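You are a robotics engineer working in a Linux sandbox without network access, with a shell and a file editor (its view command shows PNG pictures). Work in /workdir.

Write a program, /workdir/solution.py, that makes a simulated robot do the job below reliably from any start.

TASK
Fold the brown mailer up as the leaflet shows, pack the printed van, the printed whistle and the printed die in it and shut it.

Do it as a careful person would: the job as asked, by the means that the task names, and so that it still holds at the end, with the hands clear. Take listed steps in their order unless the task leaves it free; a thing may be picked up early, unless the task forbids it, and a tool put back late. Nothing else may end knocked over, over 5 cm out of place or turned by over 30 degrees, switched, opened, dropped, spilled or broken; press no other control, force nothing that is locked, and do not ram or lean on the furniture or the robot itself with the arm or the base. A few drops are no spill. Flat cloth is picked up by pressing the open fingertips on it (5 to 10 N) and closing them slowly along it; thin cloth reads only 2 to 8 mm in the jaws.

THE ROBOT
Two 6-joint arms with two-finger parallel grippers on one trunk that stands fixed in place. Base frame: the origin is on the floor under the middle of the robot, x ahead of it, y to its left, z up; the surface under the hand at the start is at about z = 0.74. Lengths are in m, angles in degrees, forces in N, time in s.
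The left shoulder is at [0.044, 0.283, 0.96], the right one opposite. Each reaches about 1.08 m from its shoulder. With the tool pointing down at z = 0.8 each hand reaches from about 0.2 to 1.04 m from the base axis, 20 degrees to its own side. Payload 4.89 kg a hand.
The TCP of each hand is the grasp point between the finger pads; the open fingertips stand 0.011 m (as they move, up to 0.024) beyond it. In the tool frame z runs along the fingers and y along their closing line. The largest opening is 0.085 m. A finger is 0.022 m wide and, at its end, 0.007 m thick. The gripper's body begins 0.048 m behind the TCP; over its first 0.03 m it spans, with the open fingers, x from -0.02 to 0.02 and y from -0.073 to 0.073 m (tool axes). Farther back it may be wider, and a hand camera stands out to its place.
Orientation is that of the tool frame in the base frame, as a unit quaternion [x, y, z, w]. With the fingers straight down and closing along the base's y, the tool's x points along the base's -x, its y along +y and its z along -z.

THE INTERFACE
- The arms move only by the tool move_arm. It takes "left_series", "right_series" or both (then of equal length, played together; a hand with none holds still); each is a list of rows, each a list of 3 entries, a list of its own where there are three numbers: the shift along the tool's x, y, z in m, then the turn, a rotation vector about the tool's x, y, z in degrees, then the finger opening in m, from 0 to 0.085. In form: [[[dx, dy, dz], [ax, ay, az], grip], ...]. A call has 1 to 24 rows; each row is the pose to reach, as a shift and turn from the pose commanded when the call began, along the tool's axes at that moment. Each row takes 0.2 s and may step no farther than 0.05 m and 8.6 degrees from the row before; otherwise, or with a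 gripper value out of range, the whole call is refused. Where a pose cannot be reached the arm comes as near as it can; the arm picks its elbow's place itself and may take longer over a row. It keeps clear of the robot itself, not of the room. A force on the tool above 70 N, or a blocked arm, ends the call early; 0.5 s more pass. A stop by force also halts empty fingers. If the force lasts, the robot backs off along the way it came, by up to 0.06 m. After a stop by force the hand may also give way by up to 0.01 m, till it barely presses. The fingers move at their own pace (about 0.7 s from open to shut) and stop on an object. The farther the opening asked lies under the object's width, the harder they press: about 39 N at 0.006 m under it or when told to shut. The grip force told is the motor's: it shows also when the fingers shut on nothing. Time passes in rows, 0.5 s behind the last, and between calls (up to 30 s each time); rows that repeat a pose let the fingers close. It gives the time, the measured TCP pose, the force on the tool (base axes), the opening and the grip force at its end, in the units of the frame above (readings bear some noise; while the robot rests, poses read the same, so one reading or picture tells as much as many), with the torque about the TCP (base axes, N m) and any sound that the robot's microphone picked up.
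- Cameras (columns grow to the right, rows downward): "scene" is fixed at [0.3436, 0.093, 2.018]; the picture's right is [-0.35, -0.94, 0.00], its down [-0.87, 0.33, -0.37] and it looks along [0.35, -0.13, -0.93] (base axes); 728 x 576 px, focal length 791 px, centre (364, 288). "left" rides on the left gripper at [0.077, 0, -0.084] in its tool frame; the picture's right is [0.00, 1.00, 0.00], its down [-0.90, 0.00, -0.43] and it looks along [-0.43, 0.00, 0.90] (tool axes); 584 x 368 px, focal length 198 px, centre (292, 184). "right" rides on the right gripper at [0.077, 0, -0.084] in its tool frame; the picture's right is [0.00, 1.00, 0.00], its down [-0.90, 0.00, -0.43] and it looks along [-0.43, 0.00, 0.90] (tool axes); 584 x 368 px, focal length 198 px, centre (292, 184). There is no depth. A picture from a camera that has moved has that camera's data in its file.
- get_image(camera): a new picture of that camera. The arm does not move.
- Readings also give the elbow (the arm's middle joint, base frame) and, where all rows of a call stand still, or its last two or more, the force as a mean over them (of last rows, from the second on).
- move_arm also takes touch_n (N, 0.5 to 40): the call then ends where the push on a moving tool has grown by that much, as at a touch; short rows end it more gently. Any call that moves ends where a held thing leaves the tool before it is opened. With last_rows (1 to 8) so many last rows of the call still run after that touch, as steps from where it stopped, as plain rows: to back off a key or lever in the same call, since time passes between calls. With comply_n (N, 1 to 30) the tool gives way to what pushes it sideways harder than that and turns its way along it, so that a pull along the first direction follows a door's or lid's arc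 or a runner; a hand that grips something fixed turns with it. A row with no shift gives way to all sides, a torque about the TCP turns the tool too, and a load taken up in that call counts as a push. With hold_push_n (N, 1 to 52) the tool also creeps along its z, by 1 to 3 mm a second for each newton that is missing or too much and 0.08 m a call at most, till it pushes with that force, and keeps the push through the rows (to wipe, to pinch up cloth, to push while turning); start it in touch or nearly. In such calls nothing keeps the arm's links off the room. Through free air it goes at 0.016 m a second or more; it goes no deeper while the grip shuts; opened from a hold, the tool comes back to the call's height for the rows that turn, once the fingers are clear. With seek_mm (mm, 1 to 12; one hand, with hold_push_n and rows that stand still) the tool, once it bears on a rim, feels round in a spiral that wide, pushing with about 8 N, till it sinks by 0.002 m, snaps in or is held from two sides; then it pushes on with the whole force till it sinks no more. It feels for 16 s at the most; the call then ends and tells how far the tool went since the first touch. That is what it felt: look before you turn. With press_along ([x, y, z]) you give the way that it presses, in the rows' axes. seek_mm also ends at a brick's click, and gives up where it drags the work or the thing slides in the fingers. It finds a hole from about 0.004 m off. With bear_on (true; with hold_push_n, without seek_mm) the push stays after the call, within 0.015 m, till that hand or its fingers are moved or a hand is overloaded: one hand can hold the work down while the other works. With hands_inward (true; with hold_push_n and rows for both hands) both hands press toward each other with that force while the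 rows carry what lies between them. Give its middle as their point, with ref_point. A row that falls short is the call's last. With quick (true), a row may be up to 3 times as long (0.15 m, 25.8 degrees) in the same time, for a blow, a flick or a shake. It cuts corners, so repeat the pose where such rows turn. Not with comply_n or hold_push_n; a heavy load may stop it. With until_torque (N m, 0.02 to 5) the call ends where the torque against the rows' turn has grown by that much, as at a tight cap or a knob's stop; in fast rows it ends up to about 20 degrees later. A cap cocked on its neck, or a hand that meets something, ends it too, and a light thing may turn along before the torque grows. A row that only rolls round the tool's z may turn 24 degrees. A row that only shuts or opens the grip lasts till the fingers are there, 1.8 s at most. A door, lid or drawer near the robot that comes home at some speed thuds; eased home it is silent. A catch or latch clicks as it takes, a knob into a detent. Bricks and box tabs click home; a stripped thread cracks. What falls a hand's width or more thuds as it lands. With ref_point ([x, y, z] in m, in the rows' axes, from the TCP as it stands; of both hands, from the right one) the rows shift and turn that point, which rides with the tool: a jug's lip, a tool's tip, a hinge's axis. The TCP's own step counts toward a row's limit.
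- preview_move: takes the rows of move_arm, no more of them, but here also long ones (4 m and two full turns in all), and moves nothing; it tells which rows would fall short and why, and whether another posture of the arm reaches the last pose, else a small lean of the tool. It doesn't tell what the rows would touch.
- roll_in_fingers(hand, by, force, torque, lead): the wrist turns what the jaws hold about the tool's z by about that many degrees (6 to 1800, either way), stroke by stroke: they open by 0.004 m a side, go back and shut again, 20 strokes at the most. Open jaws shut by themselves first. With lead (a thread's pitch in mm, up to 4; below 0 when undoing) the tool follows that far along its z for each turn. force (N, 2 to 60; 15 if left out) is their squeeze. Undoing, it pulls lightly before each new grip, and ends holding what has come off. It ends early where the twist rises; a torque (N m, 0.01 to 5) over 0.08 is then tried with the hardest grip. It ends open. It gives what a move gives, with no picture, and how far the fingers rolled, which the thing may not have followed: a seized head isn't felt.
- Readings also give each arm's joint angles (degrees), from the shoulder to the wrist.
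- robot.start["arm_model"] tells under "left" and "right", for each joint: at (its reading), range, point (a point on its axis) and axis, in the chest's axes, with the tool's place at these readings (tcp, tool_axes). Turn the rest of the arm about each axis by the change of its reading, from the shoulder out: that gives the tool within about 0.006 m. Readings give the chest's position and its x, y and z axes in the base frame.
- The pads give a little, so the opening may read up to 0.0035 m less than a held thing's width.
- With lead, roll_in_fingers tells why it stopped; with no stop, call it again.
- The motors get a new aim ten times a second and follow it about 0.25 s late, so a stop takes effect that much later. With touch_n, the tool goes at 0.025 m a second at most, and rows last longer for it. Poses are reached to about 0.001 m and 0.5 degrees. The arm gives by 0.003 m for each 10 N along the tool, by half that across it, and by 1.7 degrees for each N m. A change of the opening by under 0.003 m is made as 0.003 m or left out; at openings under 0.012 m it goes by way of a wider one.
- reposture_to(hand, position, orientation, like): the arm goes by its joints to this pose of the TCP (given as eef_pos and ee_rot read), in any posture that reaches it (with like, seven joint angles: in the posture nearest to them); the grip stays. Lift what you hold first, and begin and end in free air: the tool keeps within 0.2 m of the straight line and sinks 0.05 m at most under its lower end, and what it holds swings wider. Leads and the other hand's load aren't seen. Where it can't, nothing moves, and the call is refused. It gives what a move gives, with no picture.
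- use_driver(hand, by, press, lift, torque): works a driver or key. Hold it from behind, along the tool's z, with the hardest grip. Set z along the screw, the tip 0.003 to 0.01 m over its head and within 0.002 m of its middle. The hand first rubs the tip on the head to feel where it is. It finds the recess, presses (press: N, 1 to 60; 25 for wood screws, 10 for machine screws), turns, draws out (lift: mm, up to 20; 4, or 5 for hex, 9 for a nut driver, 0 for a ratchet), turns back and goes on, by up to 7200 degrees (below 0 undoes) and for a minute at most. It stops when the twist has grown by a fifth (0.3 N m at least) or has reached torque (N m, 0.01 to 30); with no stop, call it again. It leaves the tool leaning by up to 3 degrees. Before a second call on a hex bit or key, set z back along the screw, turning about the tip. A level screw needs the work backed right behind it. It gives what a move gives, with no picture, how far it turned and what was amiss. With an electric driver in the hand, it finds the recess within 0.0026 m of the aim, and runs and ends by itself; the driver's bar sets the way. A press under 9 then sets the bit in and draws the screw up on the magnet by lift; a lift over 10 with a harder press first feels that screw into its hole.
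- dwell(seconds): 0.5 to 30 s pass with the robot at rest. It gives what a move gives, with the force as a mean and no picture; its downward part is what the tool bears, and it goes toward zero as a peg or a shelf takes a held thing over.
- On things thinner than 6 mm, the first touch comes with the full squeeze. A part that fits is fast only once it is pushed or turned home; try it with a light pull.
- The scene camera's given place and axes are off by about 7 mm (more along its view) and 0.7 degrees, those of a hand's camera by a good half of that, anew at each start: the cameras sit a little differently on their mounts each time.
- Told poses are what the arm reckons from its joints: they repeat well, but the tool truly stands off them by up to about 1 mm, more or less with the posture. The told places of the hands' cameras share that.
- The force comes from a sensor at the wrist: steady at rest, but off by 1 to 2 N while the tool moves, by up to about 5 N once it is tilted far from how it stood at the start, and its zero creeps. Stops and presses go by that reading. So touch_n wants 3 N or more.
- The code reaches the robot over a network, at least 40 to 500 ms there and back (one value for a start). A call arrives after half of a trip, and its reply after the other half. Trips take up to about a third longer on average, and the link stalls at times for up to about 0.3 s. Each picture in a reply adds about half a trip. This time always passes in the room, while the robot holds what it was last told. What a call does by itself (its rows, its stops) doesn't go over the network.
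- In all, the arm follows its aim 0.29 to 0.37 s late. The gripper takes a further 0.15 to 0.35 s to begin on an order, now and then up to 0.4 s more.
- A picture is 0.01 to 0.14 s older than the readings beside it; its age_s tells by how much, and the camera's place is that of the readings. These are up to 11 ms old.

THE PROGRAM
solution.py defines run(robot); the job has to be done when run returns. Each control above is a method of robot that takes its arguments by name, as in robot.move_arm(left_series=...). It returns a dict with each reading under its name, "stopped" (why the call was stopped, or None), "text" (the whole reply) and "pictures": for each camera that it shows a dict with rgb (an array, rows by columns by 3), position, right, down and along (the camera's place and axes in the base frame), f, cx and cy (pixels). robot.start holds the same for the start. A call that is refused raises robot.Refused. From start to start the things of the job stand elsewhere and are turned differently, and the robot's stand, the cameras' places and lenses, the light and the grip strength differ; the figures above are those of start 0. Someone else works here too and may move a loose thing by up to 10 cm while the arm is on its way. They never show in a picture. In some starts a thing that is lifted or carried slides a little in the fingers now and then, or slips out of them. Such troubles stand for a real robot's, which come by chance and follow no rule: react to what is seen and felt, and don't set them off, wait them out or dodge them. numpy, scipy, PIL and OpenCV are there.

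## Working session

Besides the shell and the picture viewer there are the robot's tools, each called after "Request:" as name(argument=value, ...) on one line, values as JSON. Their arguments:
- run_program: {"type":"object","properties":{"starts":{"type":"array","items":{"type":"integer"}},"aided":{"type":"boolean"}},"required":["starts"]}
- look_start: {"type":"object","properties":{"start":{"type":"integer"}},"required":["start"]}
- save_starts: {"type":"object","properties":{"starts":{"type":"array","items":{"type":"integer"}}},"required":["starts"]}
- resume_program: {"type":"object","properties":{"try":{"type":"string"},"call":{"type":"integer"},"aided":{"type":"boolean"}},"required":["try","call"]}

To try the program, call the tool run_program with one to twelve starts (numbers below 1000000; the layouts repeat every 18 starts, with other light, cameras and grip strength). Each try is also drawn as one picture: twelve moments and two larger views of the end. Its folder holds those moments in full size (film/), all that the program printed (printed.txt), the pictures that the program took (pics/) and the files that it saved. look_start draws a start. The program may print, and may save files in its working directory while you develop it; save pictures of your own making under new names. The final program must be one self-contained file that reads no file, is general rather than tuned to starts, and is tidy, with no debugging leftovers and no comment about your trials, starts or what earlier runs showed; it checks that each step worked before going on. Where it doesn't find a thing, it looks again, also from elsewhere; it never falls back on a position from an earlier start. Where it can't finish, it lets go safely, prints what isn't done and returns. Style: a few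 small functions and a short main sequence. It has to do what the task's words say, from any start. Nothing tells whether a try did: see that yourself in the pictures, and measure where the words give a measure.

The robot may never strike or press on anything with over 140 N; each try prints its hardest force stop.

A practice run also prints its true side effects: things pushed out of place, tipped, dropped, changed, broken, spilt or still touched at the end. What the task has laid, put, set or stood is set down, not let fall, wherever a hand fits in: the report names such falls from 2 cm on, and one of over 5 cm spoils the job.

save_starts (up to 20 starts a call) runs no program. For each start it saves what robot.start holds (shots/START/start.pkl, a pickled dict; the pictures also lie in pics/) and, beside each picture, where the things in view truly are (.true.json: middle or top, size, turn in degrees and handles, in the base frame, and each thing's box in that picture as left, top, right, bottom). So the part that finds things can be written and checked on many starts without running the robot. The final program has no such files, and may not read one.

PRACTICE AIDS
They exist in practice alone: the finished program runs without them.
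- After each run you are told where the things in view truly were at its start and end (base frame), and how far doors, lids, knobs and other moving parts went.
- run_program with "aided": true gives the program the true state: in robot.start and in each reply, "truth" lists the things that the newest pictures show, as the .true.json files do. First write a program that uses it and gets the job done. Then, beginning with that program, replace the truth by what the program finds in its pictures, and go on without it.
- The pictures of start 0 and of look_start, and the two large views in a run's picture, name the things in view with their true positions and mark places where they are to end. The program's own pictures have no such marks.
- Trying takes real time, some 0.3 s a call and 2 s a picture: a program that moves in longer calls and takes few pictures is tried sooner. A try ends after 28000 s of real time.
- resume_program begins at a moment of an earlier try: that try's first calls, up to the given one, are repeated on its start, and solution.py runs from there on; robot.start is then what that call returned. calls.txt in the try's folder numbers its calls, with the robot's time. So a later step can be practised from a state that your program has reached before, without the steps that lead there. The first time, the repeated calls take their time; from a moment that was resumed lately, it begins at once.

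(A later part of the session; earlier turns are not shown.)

View /workdir/v/leaf.png

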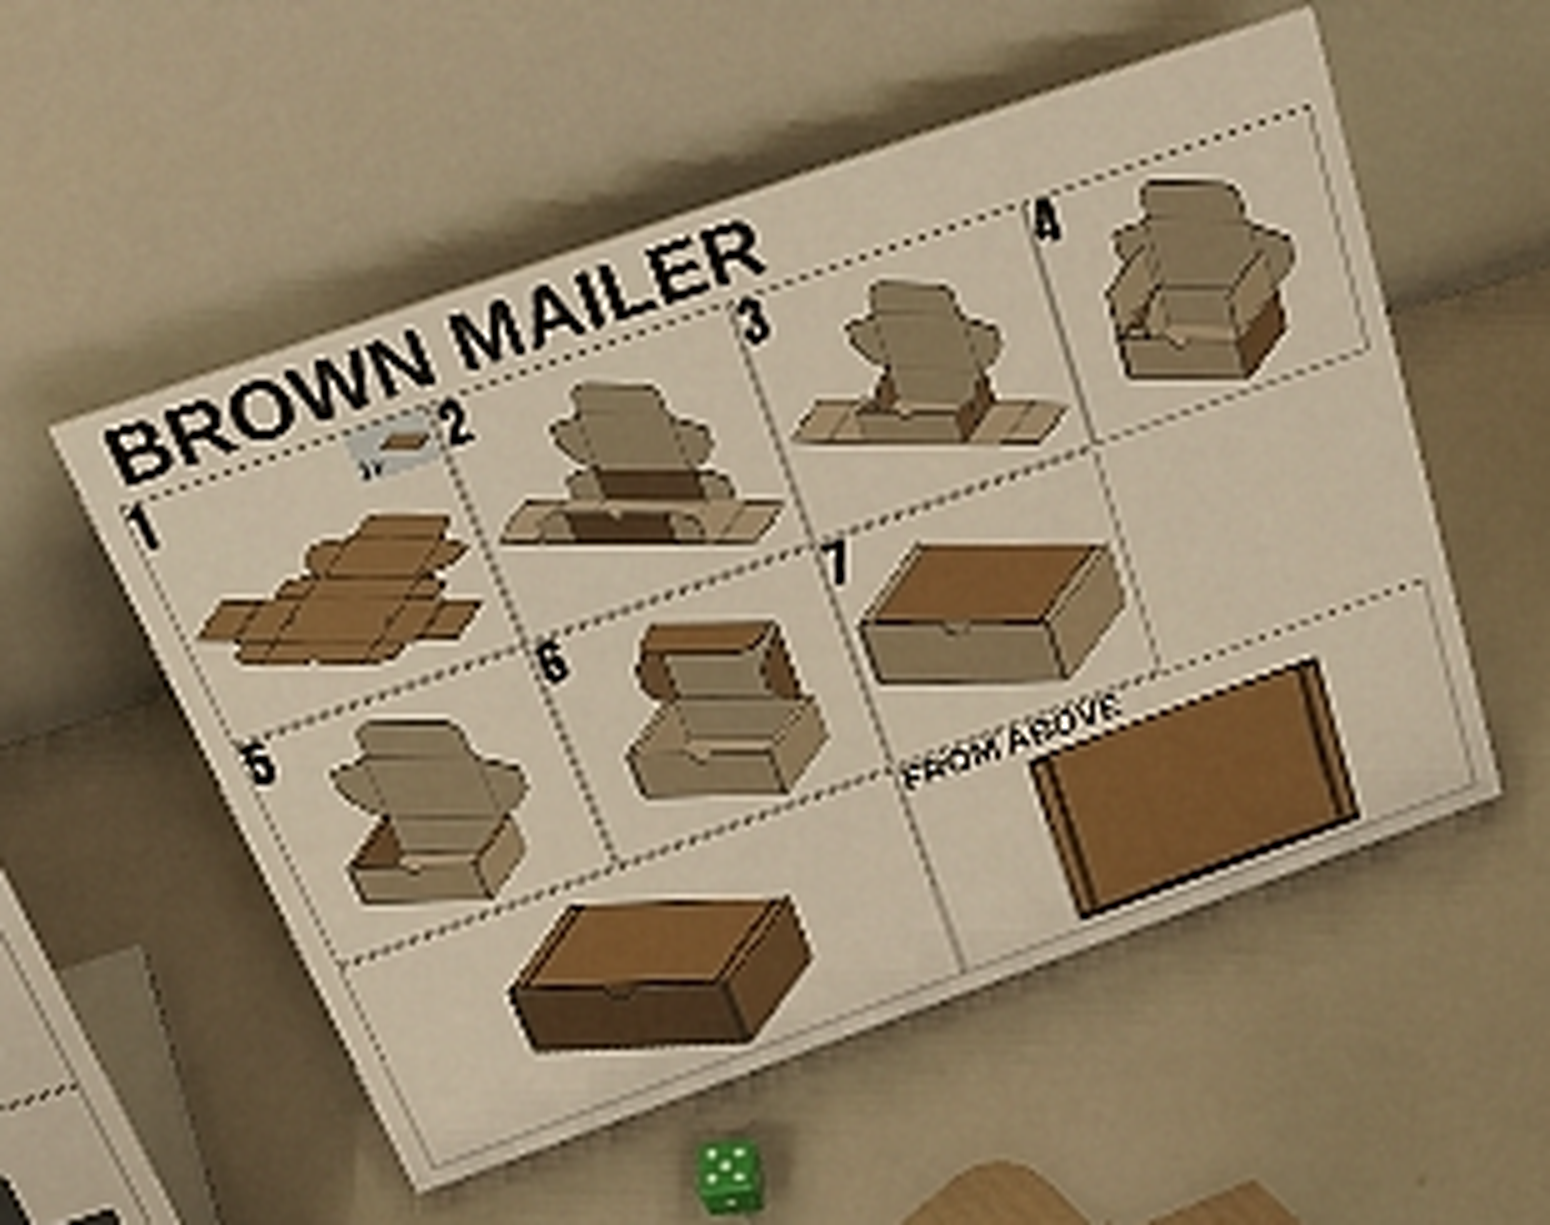

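View /workdir/v/blank.png

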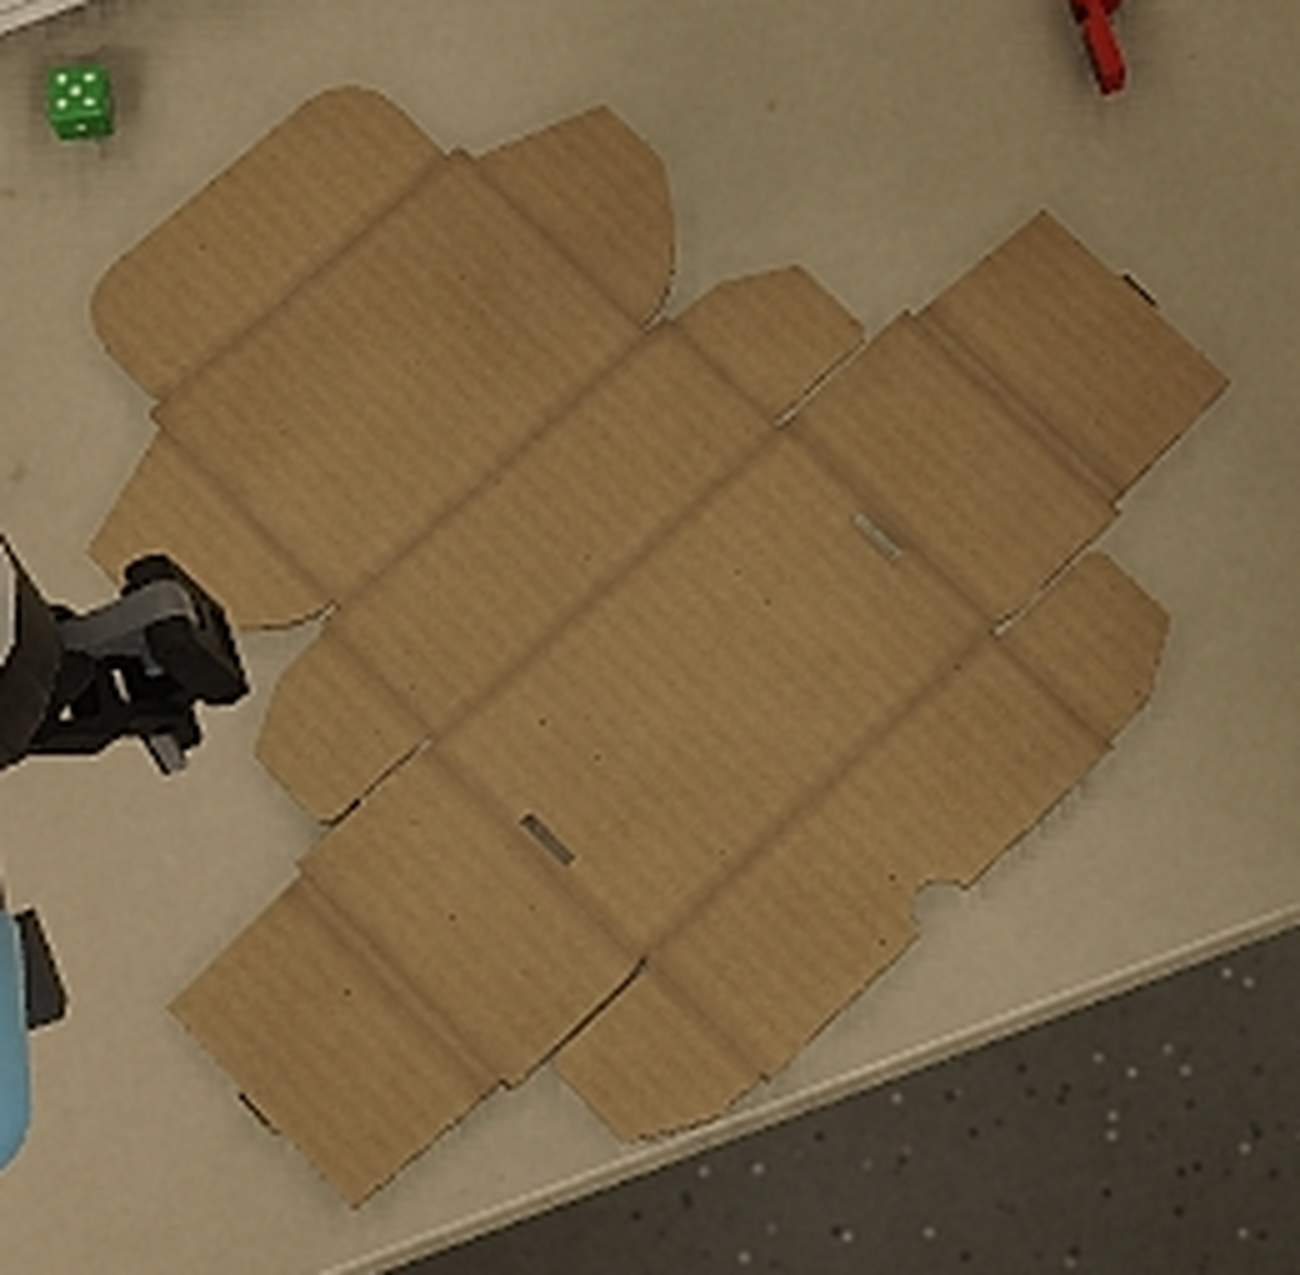

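View /workdir/v/all0.png

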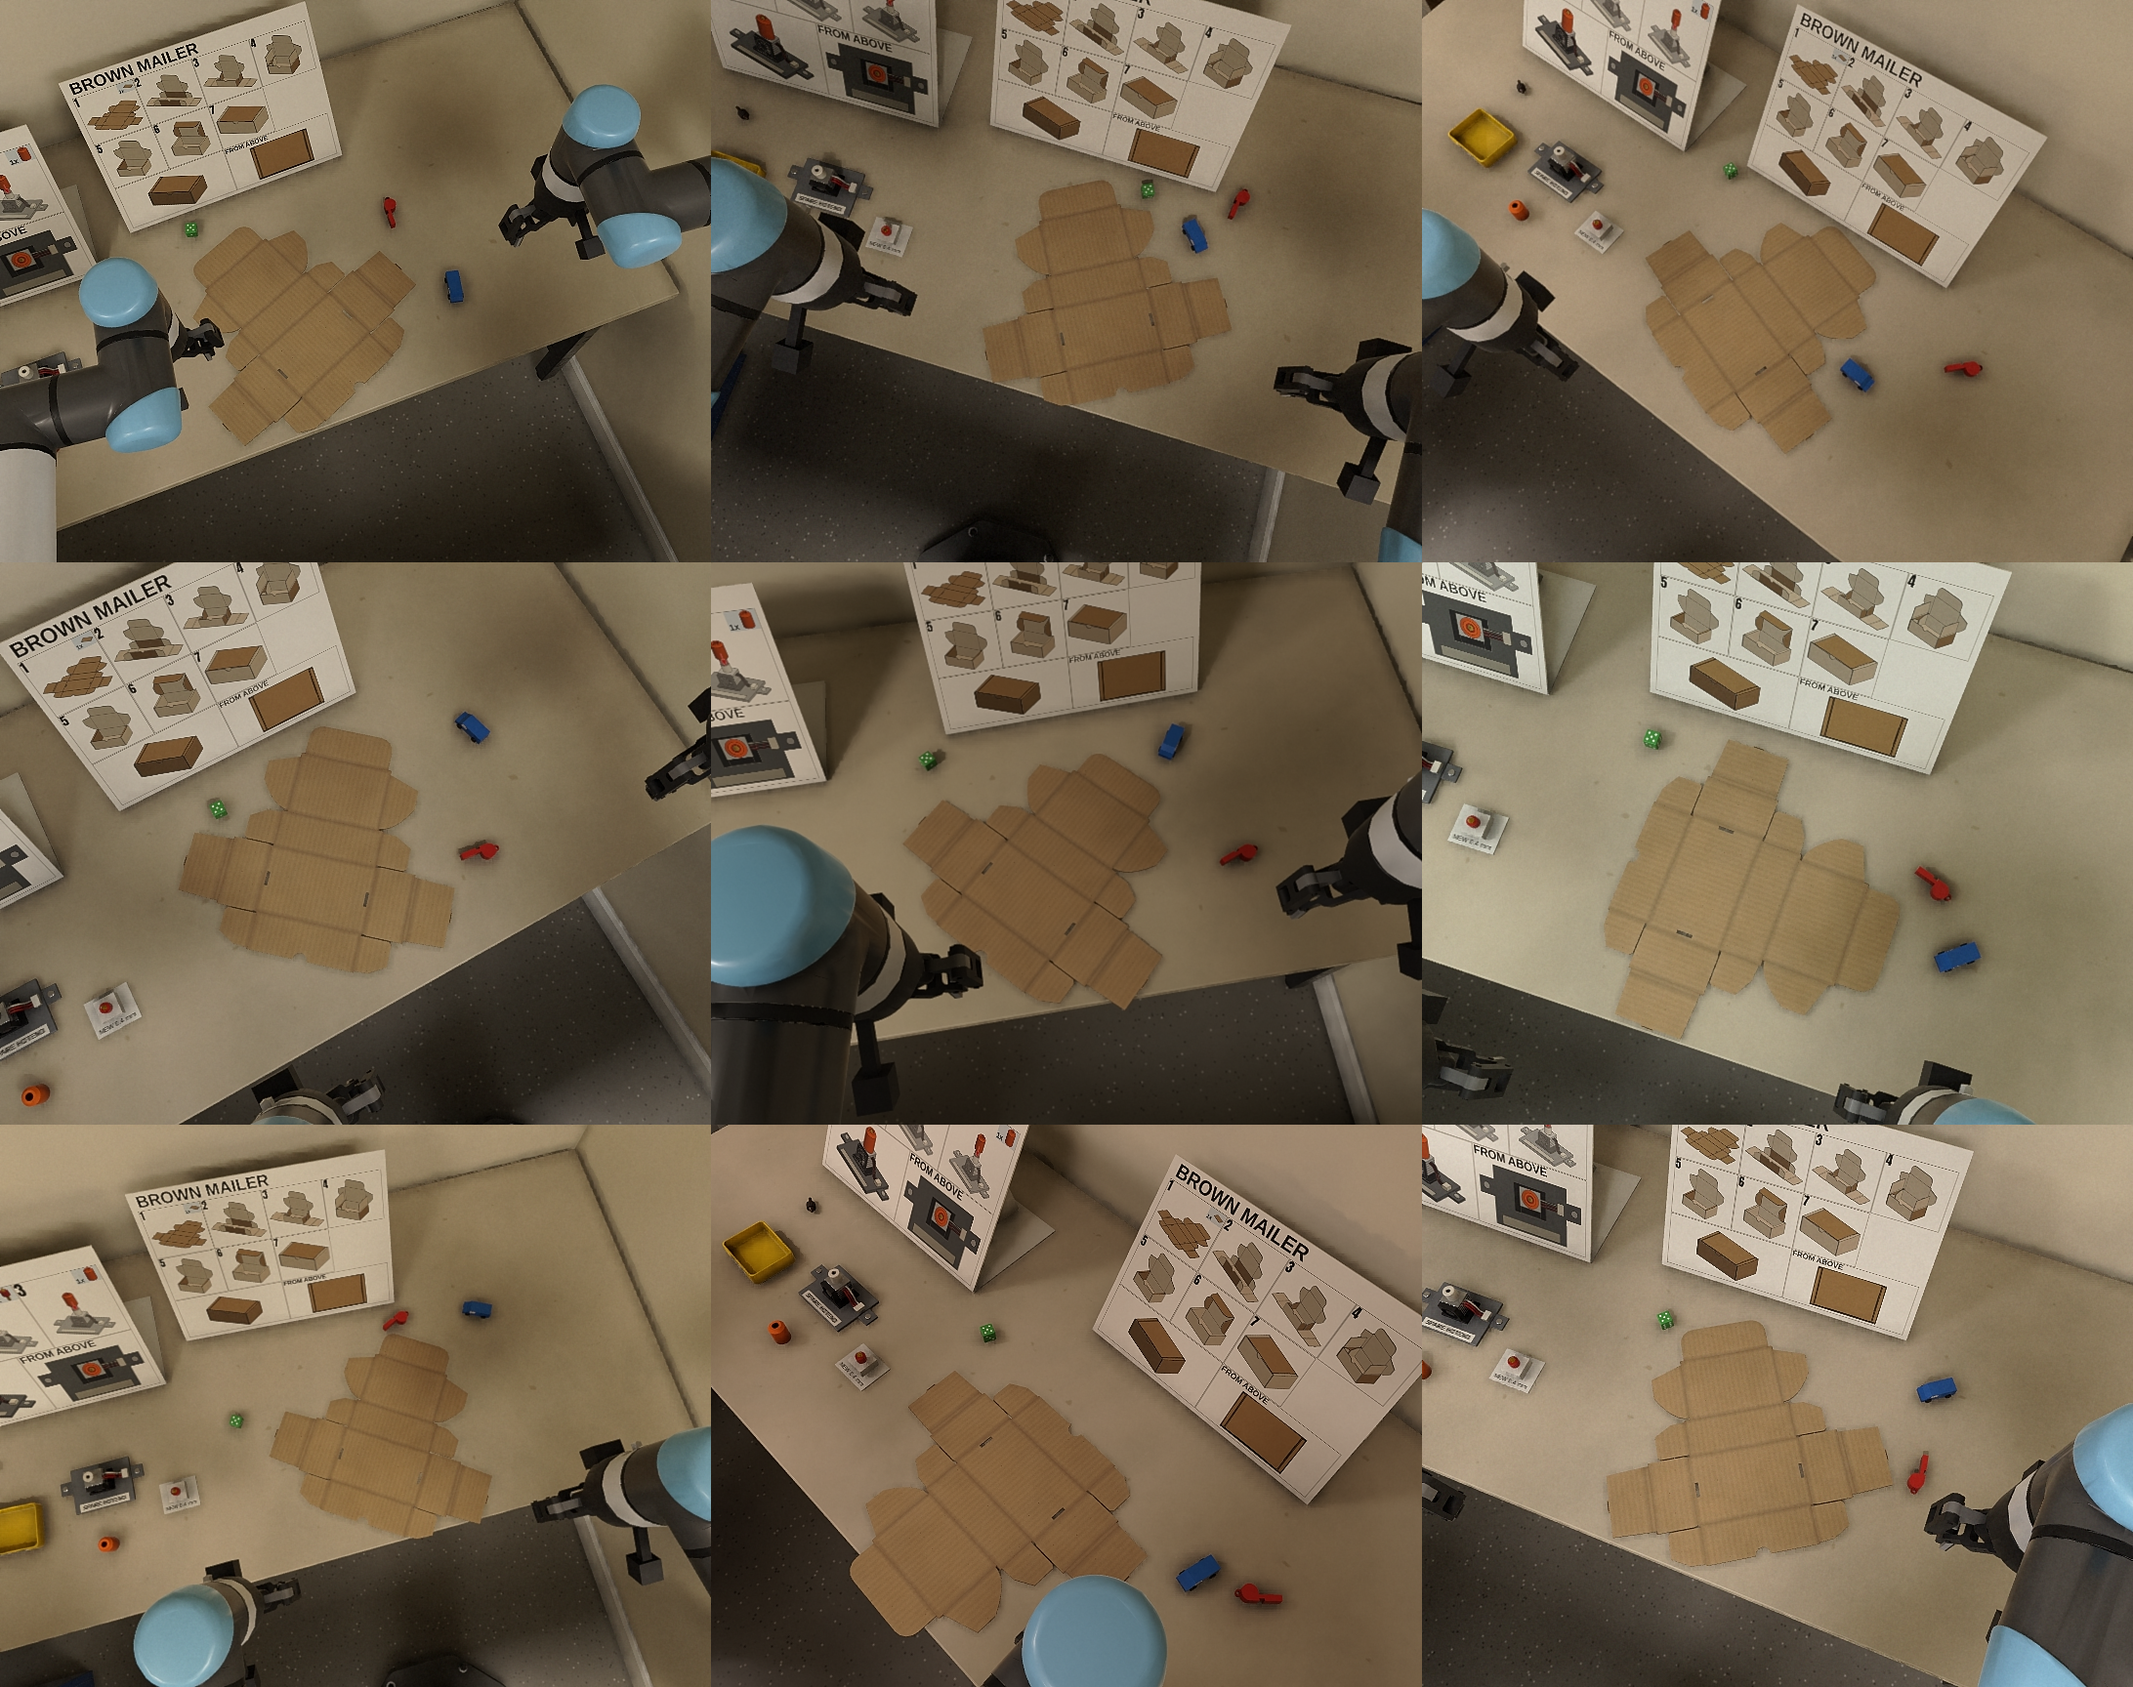

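View /workdir/v/all1.png

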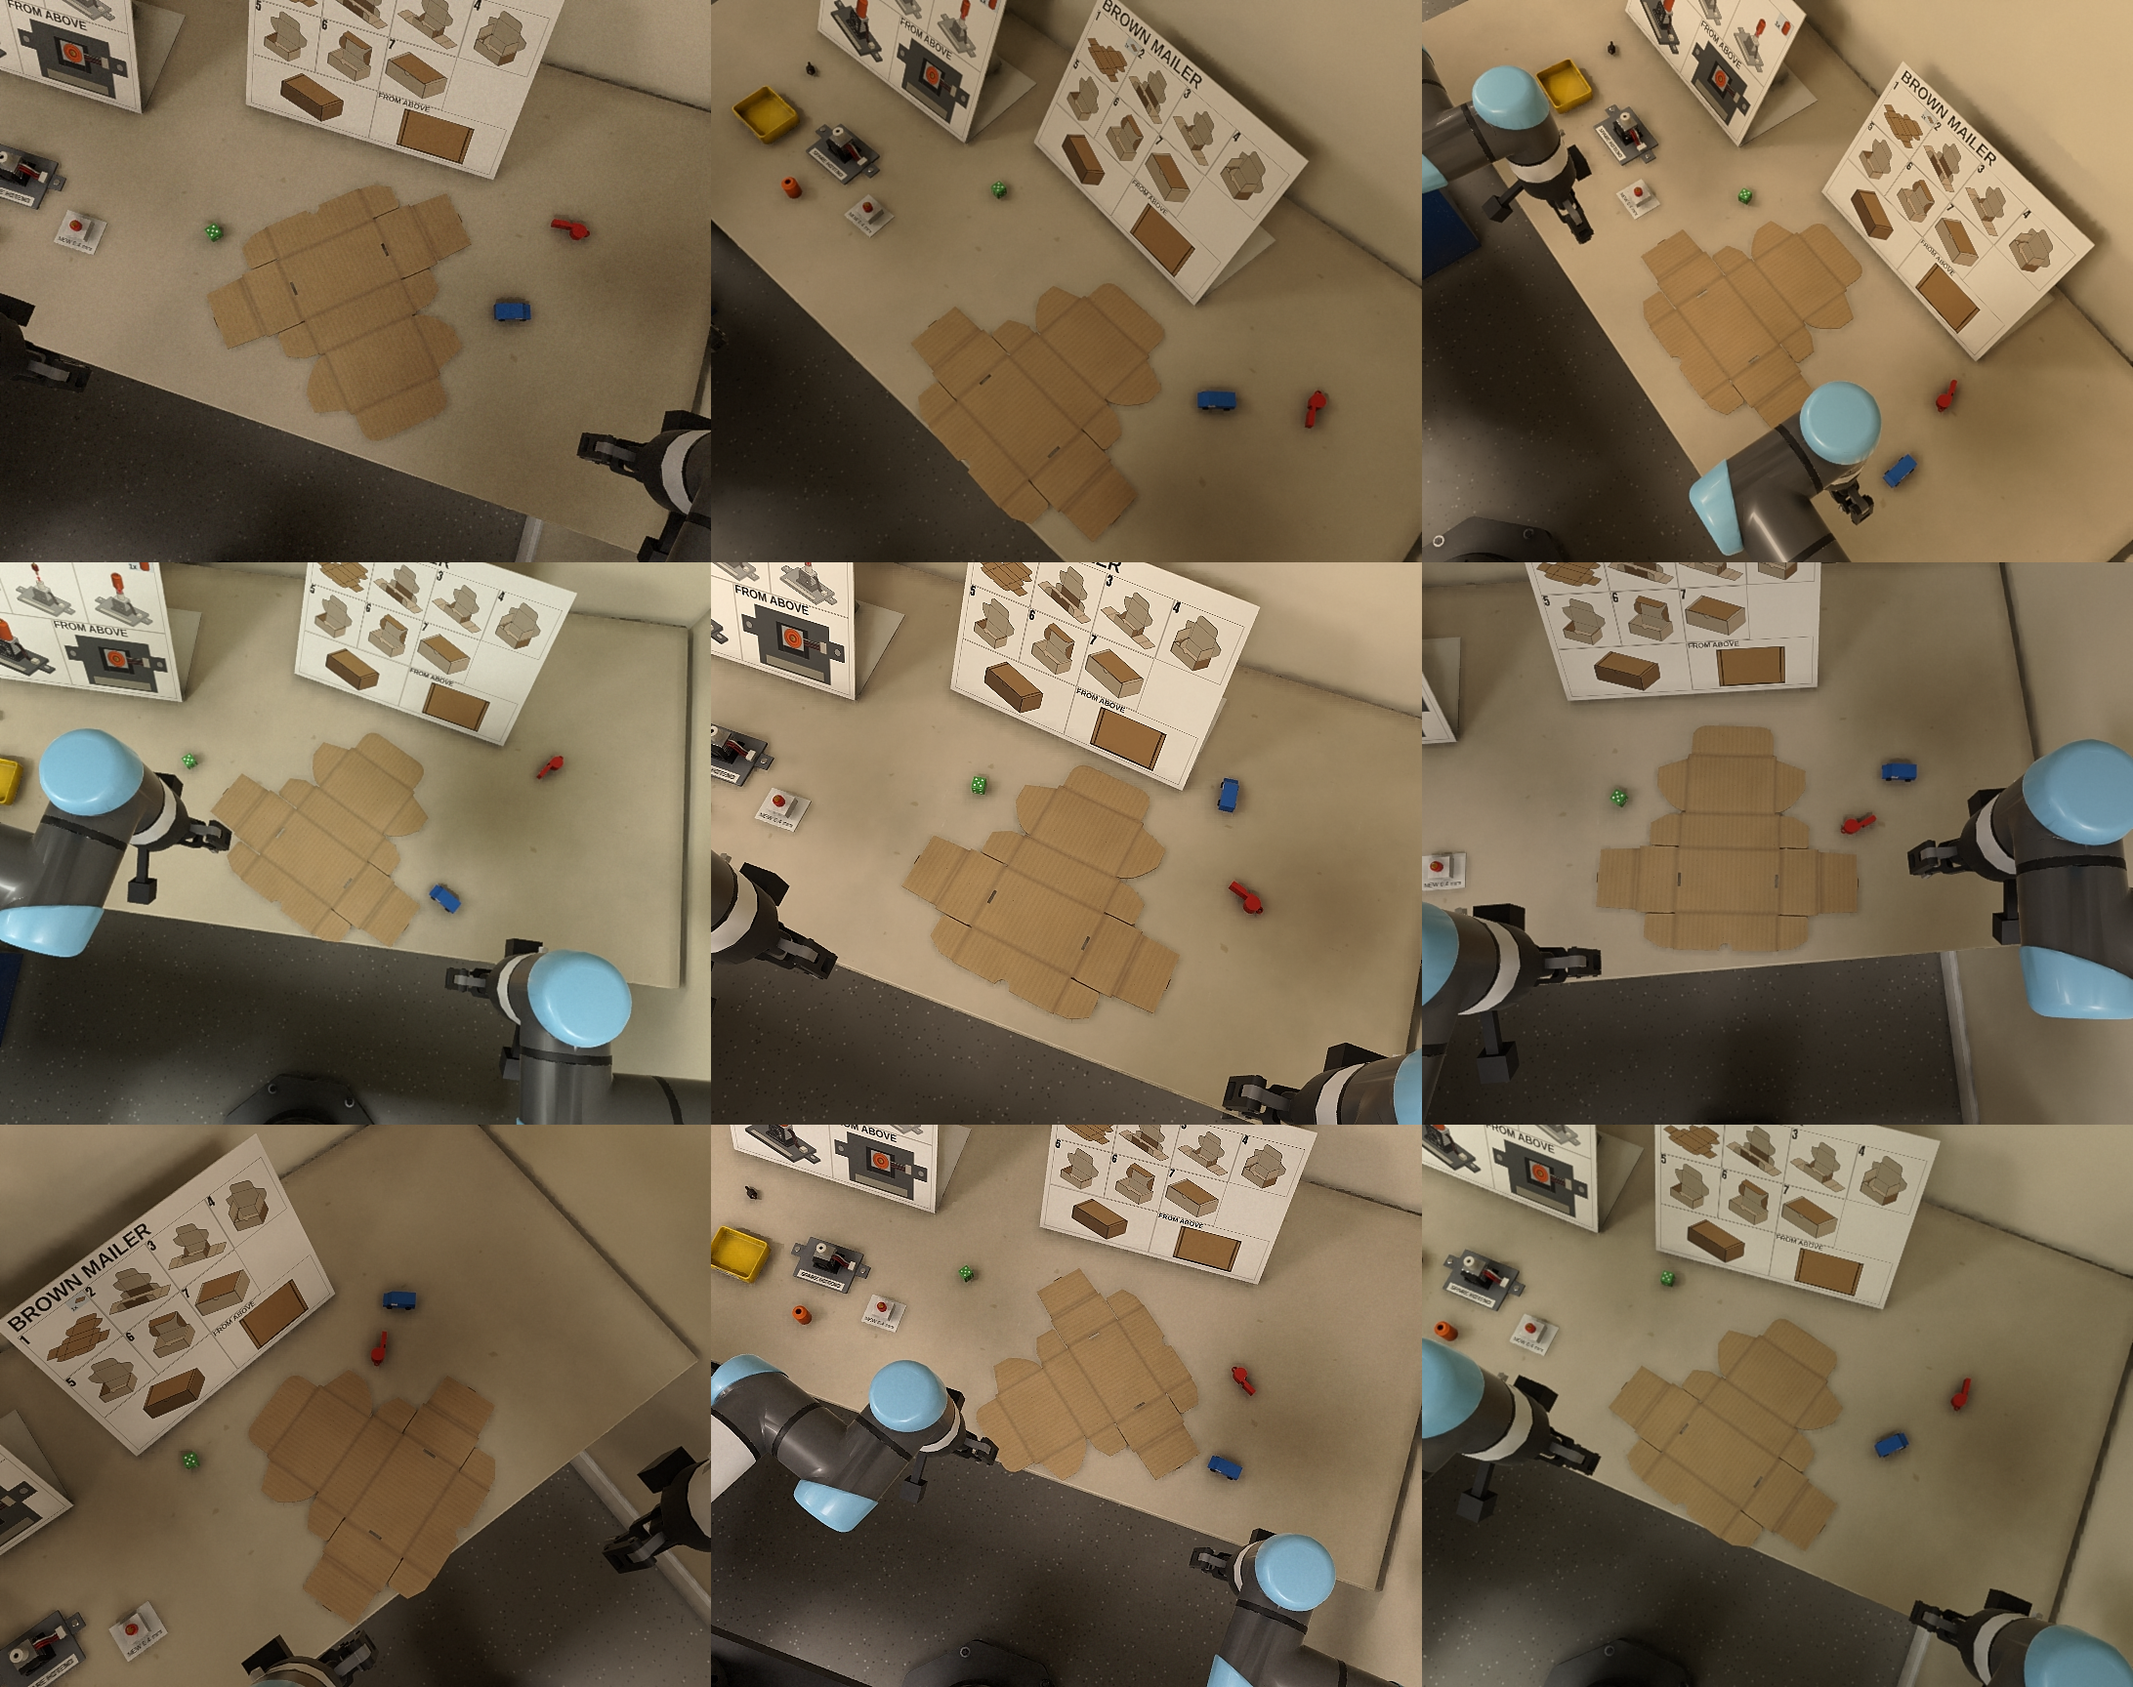

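```bash
cd /workdir && cat > tab.py <<'E'
import json,pickle,numpy as np
for s in range(18):
    T={}
    for c in ['scene','left','right']:
        for t in json.load(open(f'shots/{s}/pics/000_{c}.true.json'))['things']: T.setdefault(t['name'],t)
    d=pickle.load(open(f'shots/{s}/start.pkl','rb'))
    m=T['brown mailer']
    print(s,m['centre'],m['size'],m['yaw'],'L',d['left_eef_pos'],'R',d['right_eef_pos'],d['chest position'])
    print('    ',[(n[8:],T[n]['centre'],T[n]['size'],T[n]['yaw']) for n in T if n.startswith('printed')])
    print('    ',[(n,T[n].get('centre')[:2]) for n in T if not n.startswith('printed') and not n.startswith('brown')], 'cam',d['pictures']['scene']['position'],d['pictures']['scene']['f'],d['pictures']['left']['f'],d['pictures']['right']['f'])
E
python3 tab.py; python3 - <<'E'
import json,numpy as np
from collections import defaultdict
A=defaultdict(list)
for s in range(18):
    T={}
    for c in ['scene','left','right']:
        for t in json.load(open(f'/workdir/shots/{s}/pics/000_{c}.true.json'))['things']: T.setdefault(t['name'],t)
    m=T['brown mailer'];a=np.radians(m['yaw']);c=np.array(m['centre'])
    R=np.array([[np.cos(a),-np.sin(a),0],[np.sin(a),np.cos(a),0],[0,0,1]])
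    for n,t in T.items():
        if n.startswith('brown'):
            for k in ['centre','pivot','top']:
                if k in t: A[n,k].append(R.T@(np.array(t[k])-c))
            if 'handles' in t: A[n,'h'].append(R.T@(np.array(t['handles'][0])-c))
            if 'axis' in t: A[n,'axis'].append(R.T@(np.array(t['axis']))/1000)
for k,v in A.items(): print(k,len(v),np.round(np.mean(v,0)*1000,1),np.round(np.std(v,0)*1000,1))
E
```

```text
0 [0.727, 0.006, 0.741] [0.166, 0.103, 0.003] -66.0 L [0.6919, 0.2117, 0.9942] R [0.6851, -0.3405, 1.0315] [-0.0001, -0.0, 0.96]
     [('van', [0.736, -0.26, 0.75], [0.054, 0.027, 0.02], 167.0), ('whistle', [0.915, -0.212, 0.748], [0.059, 0.022, 0.017], -3.0), ('die', [1.008, 0.144, 0.75], [0.02, 0.02, 0.02], -16.0)]
     [('nozzle', [0.775, 0.335]), ('nozzle holder', [0.771, 0.335])] cam [0.3436 0.093  2.018 ] 791.3 197.5 197.5
1 [0.724, -0.071, 0.741] [0.166, 0.103, 0.003] -61.0 L [0.6397, 0.2157, 1.0686] R [0.6783, -0.3194, 1.0451] [-0.0002, -0.0001, 0.9599]
     [('van', [0.921, -0.172, 0.75], [0.054, 0.027, 0.02], -138.0), ('whistle', [1.001, -0.233, 0.748], [0.059, 0.022, 0.017], -6.0), ('die', [0.977, -0.072, 0.75], [0.02, 0.02, 0.02], -63.0)]
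     [('nozzle', [0.775, 0.335]), ('nozzle holder', [0.771, 0.335])] cam [ 0.5888 -0.0385  1.7113] 590.1 197.5 197.5
2 [0.763, 0.078, 0.741] [0.166, 0.103, 0.003] -107.0 L [0.5574, 0.2043, 0.9854] R [0.4993, -0.2545, 1.0426] [0.0001, 0.0001, 0.96]
     [('van', [0.825, -0.125, 0.75], [0.054, 0.027, 0.02], -96.0), ('whistle', [0.935, -0.259, 0.748], [0.059, 0.022, 0.017], -44.0), ('die', [1.004, 0.273, 0.75], [0.02, 0.02, 0.02], 161.0)]
     [('nozzle', [0.775, 0.385]), ('nozzle holder', [0.771, 0.385])] cam [ 0.5668 -0.157   1.7271] 636.1 197.5 197.5
3 [0.787, 0.043, 0.741] [0.166, 0.103, 0.003] -131.0 L [0.538, 0.1577, 1.0605] R [0.6506, -0.3771, 1.0296] [0.0, 0.0001, 0.9601]
     [('van', [0.898, -0.298, 0.75], [0.054, 0.027, 0.02], 14.0), ('whistle', [0.713, -0.202, 0.748], [0.059, 0.022, 0.017], -96.0), ('die', [0.968, 0.118, 0.75], [0.02, 0.02, 0.02], -2.0)]
     [('nozzle', [0.775, 0.385])] cam [0.6143 0.063  1.7194] 670.3 197.5 197.5
4 [0.748, 0.084, 0.741] [0.166, 0.103, 0.003] -136.0 L [0.5778, 0.1967, 1.0677] R [0.6091, -0.225, 1.032] [-0.0, 0.0001, 0.96]
     [('van', [0.967, -0.177, 0.75], [0.054, 0.027, 0.02], 146.0), ('whistle', [0.76, -0.237, 0.748], [0.059, 0.022, 0.017], -69.0), ('die', [0.994, 0.209, 0.75], [0.02, 0.02, 0.02], 32.0)]
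     [('nozzle', [0.775, 0.385]), ('nozzle holder', [0.771, 0.385])] cam [0.4667 0.0668 1.6546] 652.3 197.5 197.5
5 [0.797, 0.061, 0.741] [0.166, 0.103, 0.003] 177.0 L [0.5293, 0.185, 1.0258] R [0.6005, -0.2332, 0.9871] [-0.0002, -0.0, 0.9602]
     [('van', [0.8, -0.288, 0.75], [0.054, 0.027, 0.02], 127.0), ('whistle', [0.882, -0.233, 0.748], [0.059, 0.022, 0.017], -109.0), ('die', [0.967, 0.199, 0.75], [0.02, 0.02, 0.02], -90.0)]
     [] cam [ 0.6397 -0.0951  1.7095] 738.0 197.5 197.5
6 [0.726, 0.013, 0.741] [0.166, 0.103, 0.003] -123.0 L [0.5683, 0.248, 0.9919] R [0.582, -0.1952, 1.0613] [-0.0001, 0.0001, 0.9601]
     [('van', [0.977, -0.257, 0.75], [0.054, 0.027, 0.02], 63.0), ('whistle', [0.993, -0.097, 0.748], [0.059, 0.022, 0.017], -63.0), ('die', [0.877, 0.254, 0.75], [0.02, 0.02, 0.02], -30.0)]
     [('nozzle', [0.775, 0.385]), ('nozzle holder', [0.771, 0.385])] cam [0.6022 0.0874 1.7514] 555.3 197.5 197.5
7 [0.868, 0.024, 0.741] [0.166, 0.103, 0.003] 89.0 L [0.536, 0.1647, 1.0109] R [0.6932, -0.2633, 1.0116] [-0.0001, -0.0002, 0.9599]
     [('van', [0.936, -0.245, 0.75], [0.054, 0.027, 0.02], 165.0), ('whistle', [0.971, -0.318, 0.748], [0.059, 0.022, 0.017], 134.0), ('die', [0.998, 0.239, 0.75], [0.02, 0.02, 0.02], -23.0)]
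     [] cam [ 0.6323 -0.2939  1.6815] 720.5 197.5 197.5
8 [0.74, -0.067, 0.741] [0.166, 0.103, 0.003] -58.0 L [0.5309, 0.1796, 1.0807] R [0.6754, -0.3483, 1.0692] [-0.0001, -0.0001, 0.9601]
     [('van', [0.975, -0.279, 0.75], [0.054, 0.027, 0.02], 126.0), ('whistle', [0.836, -0.291, 0.748], [0.059, 0.022, 0.017], -172.0), ('die', [0.933, 0.157, 0.75], [0.02, 0.02, 0.02], -134.0)]
     [('nozzle', [0.775, 0.335])] cam [ 0.4982 -0.1993  1.6946] 689.2 197.5 197.5
9 [0.843, -0.021, 0.741] [0.166, 0.103, 0.003] 132.0 L [0.5798, 0.2183, 1.0402] R [0.68, -0.4195, 1.0035] [0.0001, -0.0001, 0.9602]
     [('van', [0.861, -0.292, 0.75], [0.054, 0.027, 0.02], -71.0), ('whistle', [1.014, -0.343, 0.748], [0.059, 0.022, 0.017], -83.0), ('die', [0.835, 0.183, 0.75], [0.02, 0.02, 0.02], 54.0)]
     [('nozzle', [0.775, 0.385]), ('nozzle holder', [0.771, 0.385])] cam [ 0.6303 -0.1411  1.7534] 686.7 197.5 197.5
10 [0.74, -0.099, 0.741] [0.166, 0.103, 0.003] -94.0 L [0.5335, 0.1719, 1.0659] R [0.5447, -0.3568, 0.984] [0.0, 0.0, 0.9599]
     [('van', [0.954, -0.307, 0.75], [0.054, 0.027, 0.02], 129.0), ('whistle', [1.043, -0.427, 0.748], [0.059, 0.022, 0.017], 26.0), ('die', [1.005, 0.201, 0.75], [0.02, 0.02, 0.02], 173.0)]
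     [] cam [ 0.5933 -0.3228  1.7405] 697.1 197.5 197.5
11 [0.763, 0.027, 0.741] [0.166, 0.103, 0.003] -89.0 L [0.6287, 0.2259, 0.992] R [0.7064, -0.3023, 1.0116] [-0.0001, -0.0, 0.9601]
     [('van', [0.847, -0.341, 0.75], [0.054, 0.027, 0.02], -175.0), ('whistle', [0.988, -0.289, 0.748], [0.059, 0.022, 0.017], -148.0), ('die', [0.934, 0.219, 0.75], [0.02, 0.02, 0.02], 23.0)]
     [('nozzle', [0.775, 0.335]), ('nozzle holder', [0.771, 0.335]), ('silicone sock', [0.715, 0.47])] cam [ 0.5515 -0.4038  1.9987] 791.3 197.5 197.5
12 [0.725, 0.027, 0.741] [0.166, 0.103, 0.003] -119.0 L [0.6756, 0.1788, 1.0242] R [0.5465, -0.2563, 1.0102] [0.0001, 0.0001, 0.9598]
     [('van', [0.684, -0.213, 0.75], [0.054, 0.027, 0.02], 58.0), ('whistle', [0.953, -0.384, 0.748], [0.059, 0.022, 0.017], -34.0), ('die', [0.871, 0.281, 0.75], [0.02, 0.02, 0.02], 133.0)]
     [('nozzle', [0.775, 0.335]), ('nozzle holder', [0.771, 0.335])] cam [ 0.5471 -0.0624  1.7767] 605.3 197.5 197.5
13 [0.742, -0.099, 0.741] [0.166, 0.103, 0.003] -97.0 L [0.5501, 0.1077, 0.9977] R [0.5639, -0.4179, 1.071] [-0.0, 0.0, 0.9599]
     [('van', [1.032, -0.306, 0.75], [0.054, 0.027, 0.02], 6.0), ('whistle', [0.873, -0.373, 0.748], [0.059, 0.022, 0.017], -109.0), ('die', [0.911, 0.064, 0.75], [0.02, 0.02, 0.02], 99.0)]
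     [('nozzle', [0.775, 0.335]), ('nozzle holder', [0.771, 0.335])] cam [ 0.4935 -0.2314  1.7141] 703.9 197.5 197.5
14 [0.722, -0.06, 0.741] [0.166, 0.103, 0.003] -96.0 L [0.5901, 0.1266, 1.0571] R [0.6702, -0.3435, 1.028] [0.0, -0.0002, 0.96]
     [('van', [0.879, -0.351, 0.75], [0.054, 0.027, 0.02], 83.0), ('whistle', [0.798, -0.273, 0.748], [0.059, 0.022, 0.017], 116.0), ('die', [0.868, 0.106, 0.75], [0.02, 0.02, 0.02], -35.0)]
     [] cam [ 0.5548 -0.1061  1.7307] 645.7 197.5 197.5
15 [0.701, -0.101, 0.741] [0.166, 0.103, 0.003] -71.0 L [0.5863, 0.1315, 1.0753] R [0.5064, -0.2399, 1.0705] [-0.0001, 0.0002, 0.96]
     [('van', [0.963, -0.295, 0.75], [0.054, 0.027, 0.02], 50.0), ('whistle', [0.914, -0.214, 0.748], [0.059, 0.022, 0.017], 137.0), ('die', [0.938, 0.136, 0.75], [0.02, 0.02, 0.02], 73.0)]
     [('nozzle', [0.775, 0.335])] cam [0.6304 0.0388 1.7107] 644.8 197.5 197.5
16 [0.807, -0.053, 0.741] [0.166, 0.103, 0.003] 50.0 L [0.5472, 0.1204, 1.0147] R [0.5097, -0.3152, 1.0036] [0.0002, 0.0, 0.96]
     [('van', [0.7, -0.286, 0.75], [0.054, 0.027, 0.02], 84.0), ('whistle', [0.865, -0.274, 0.748], [0.059, 0.022, 0.017], 62.0), ('die', [0.89, 0.268, 0.75], [0.02, 0.02, 0.02], -121.0)]
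     [] cam [ 0.4181 -0.112   2.0792] 791.3 197.5 197.5
17 [0.704, -0.051, 0.741] [0.166, 0.103, 0.003] -103.0 L [0.605, 0.1007, 1.029] R [0.5975, -0.4334, 0.9934] [-0.0001, -0.0, 0.96]
     [('van', [0.83, -0.307, 0.75], [0.054, 0.027, 0.02], -44.0), ('whistle', [0.956, -0.384, 0.748], [0.059, 0.022, 0.017], -173.0), ('die', [0.954, 0.163, 0.75], [0.02, 0.02, 0.02], 6.0)]
     [] cam [ 0.6018 -0.1874  1.7489] 618.8 197.5 197.5
('brown mailer', 'centre') 18 [0. 0. 0.] [0. 0. 0.]
('brown mailer inside', 'top') 18 [0.1 4.  2. ] [0.3 0.4 0. ]
('brown mailer left inner wall', 'centre') 13 [-176.3   -0.2    0. ] [0.4 0.9 0. ]
('brown mailer left inner wall', 'pivot') 13 [-1.481e+02 -1.000e-01  0.000e+00] [0.4 0.9 0. ]
('brown mailer left inner wall', 'h') 13 [-197.2   -0.2    0. ] [0.4 1.  0. ]
('brown mailer left inner wall', 'axis') 13 [-0.  1.  0.] [0. 0. 0.]
('brown mailer left wall top', 'centre') 14 [-1.449e+02 -1.000e-01  0.000e+00] [0.4 1.  0. ]
('brown mailer left wall top', 'pivot') 14 [-141.4   -0.2    0. ] [0.3 0.8 0. ]
('brown mailer left wall top', 'axis') 14 [-0.  1.  0.] [0. 0. 0.]
('brown mailer left outer wall', 'centre') 15 [-1.126e+02 -1.000e-01  0.000e+00] [0.4 0.7 0. ]
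('brown mailer left outer wall', 'pivot') 15 [-83.4  -0.1   0. ] [0.3 0.5 0. ]
('brown mailer left outer wall', 'axis') 15 [-0.  1.  0.] [0. 0. 0.]
('brown mailer left back ear', 'centre') 12 [-102.5   79.     0. ] [0.7 0.7 0. ]
('brown mailer left back ear', 'pivot') 12 [-80.1  81.    0. ] [0.5 0.6 0. ]
('brown mailer left back ear', 'h') 12 [-119.5   75.1    0. ] [0.6 0.7 0. ]
('brown mailer left back ear', 'axis') 12 [-0.  1.  0.] [0. 0. 0.]
('brown mailer left lid wing', 'centre') 5 [-93.2 159.4   0. ] [1.  0.6 0. ]
('brown mailer left lid wing', 'pivot') 5 [-72.2 157.8   0. ] [1.  0.7 0. ]
('brown mailer left lid wing', 'h') 5 [-113.1  169.8    0. ] [1.2 0.7 0. ]
('brown mailer left lid wing', 'axis') 5 [-0.  1.  0.] [0. 0. 0.]
('brown mailer left front ear', 'centre') 15 [-102.3  -79.2    0. ] [0.5 0.7 0. ]
('brown mailer left front ear', 'pivot') 15 [-79.8 -81.4   0. ] [0.6 0.6 0. ]
('brown mailer left front ear', 'h') 15 [-119.3  -75.3    0. ] [0.5 0.8 0. ]
('brown mailer left front ear', 'axis') 15 [-0.  1.  0.] [0. 0. 0.]
('brown mailer back wall', 'centre') 6 [ 0.1 80.4  0. ] [0.5 0.5 0. ]
('brown mailer back wall', 'pivot') 6 [ 0.1 51.3  0. ] [0.5 0.3 0. ]
('brown mailer back wall', 'axis') 6 [1. 0. 0.] [0. 0. 0.]
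('brown mailer lid', 'centre') 5 [ -0.  159.4   0. ] [0.9 0.4 0. ]
('brown mailer lid', 'pivot') 5 [-1.000e-01  1.095e+02  0.000e+00] [0.7 0.3 0. ]
('brown mailer lid', 'axis') 5 [1. 0. 0.] [0. 0. 0.]
('brown mailer front wall', 'centre') 15 [  0.3 -80.2   0. ] [0.5 0.5 0. ]
('brown mailer front wall', 'pivot') 15 [  0.1 -51.6   0. ] [0.4 0.5 0. ]
('brown mailer front wall', 'axis') 15 [-1. -0.  0.] [0. 0. 0.]
('brown mailer right front ear', 'centre') 13 [102.6 -78.8   0. ] [0.5 0.7 0. ]
('brown mailer right front ear', 'pivot') 13 [ 80.2 -81.    0. ] [0.5 0.5 0. ]
('brown mailer right front ear', 'h') 13 [119.6 -74.9   0. ] [0.5 0.6 0. ]
('brown mailer right front ear', 'axis') 13 [ 0. -1.  0.] [0. 0. 0.]
('brown mailer right inner wall', 'centre') 14 [176.3   0.5   0. ] [0.3 1.  0. ]
('brown mailer right inner wall', 'pivot') 14 [148.    0.6   0. ] [0.3 0.7 0. ]
('brown mailer right inner wall', 'h') 14 [197.2   0.6   0. ] [0.3 0.9 0. ]
('brown mailer right inner wall', 'axis') 14 [ 0. -1.  0.] [0. 0. 0.]
('brown mailer right wall top', 'centre') 15 [144.9   0.5   0. ] [0.4 0.7 0. ]
('brown mailer right wall top', 'pivot') 15 [141.3   0.4   0. ] [0.4 0.7 0. ]
('brown mailer right wall top', 'axis') 15 [ 0. -1.  0.] [0. 0. 0.]
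('brown mailer right outer wall', 'centre') 13 [112.3   0.3   0. ] [0.3 0.6 0. ]
('brown mailer right outer wall', 'pivot') 13 [83.2  0.   0. ] [0.4 0.5 0. ]
('brown mailer right outer wall', 'axis') 13 [ 0. -1.  0.] [0. 0. 0.]
('brown mailer right lid wing', 'centre') 6 [ 93.  160.1   0. ] [1.  0.5 0. ]
('brown mailer right lid wing', 'pivot') 6 [ 71.7 158.2   0. ] [0.9 0.4 0. ]
('brown mailer right lid wing', 'h') 6 [112.6 170.3   0. ] [1.  0.4 0. ]
('brown mailer right lid wing', 'axis') 6 [ 0. -1.  0.] [0. 0. 0.]
('brown mailer right back ear', 'centre') 9 [102.3  79.3   0. ] [0.5 0.6 0. ]
('brown mailer right back ear', 'pivot') 9 [79.8 81.5  0. ] [0.6 0.4 0. ]
('brown mailer right back ear', 'h') 9 [119.4  75.5   0. ] [0.5 0.5 0. ]
('brown mailer right back ear', 'axis') 9 [ 0. -1.  0.] [0. 0. 0.]
('brown mailer tuck flap', 'centre') 4 [ -1.  234.5   0. ] [1.2 0.6 0. ]
('brown mailer tuck flap', 'pivot') 4 [ -0.8 209.1   0. ] [1.3 0.3 0. ]
('brown mailer tuck flap', 'h') 4 [ -0.8 252.5   0. ] [1.4 0.4 0. ]
('brown mailer tuck flap', 'axis') 4 [1. 0. 0.] [0. 0. 0.]
```

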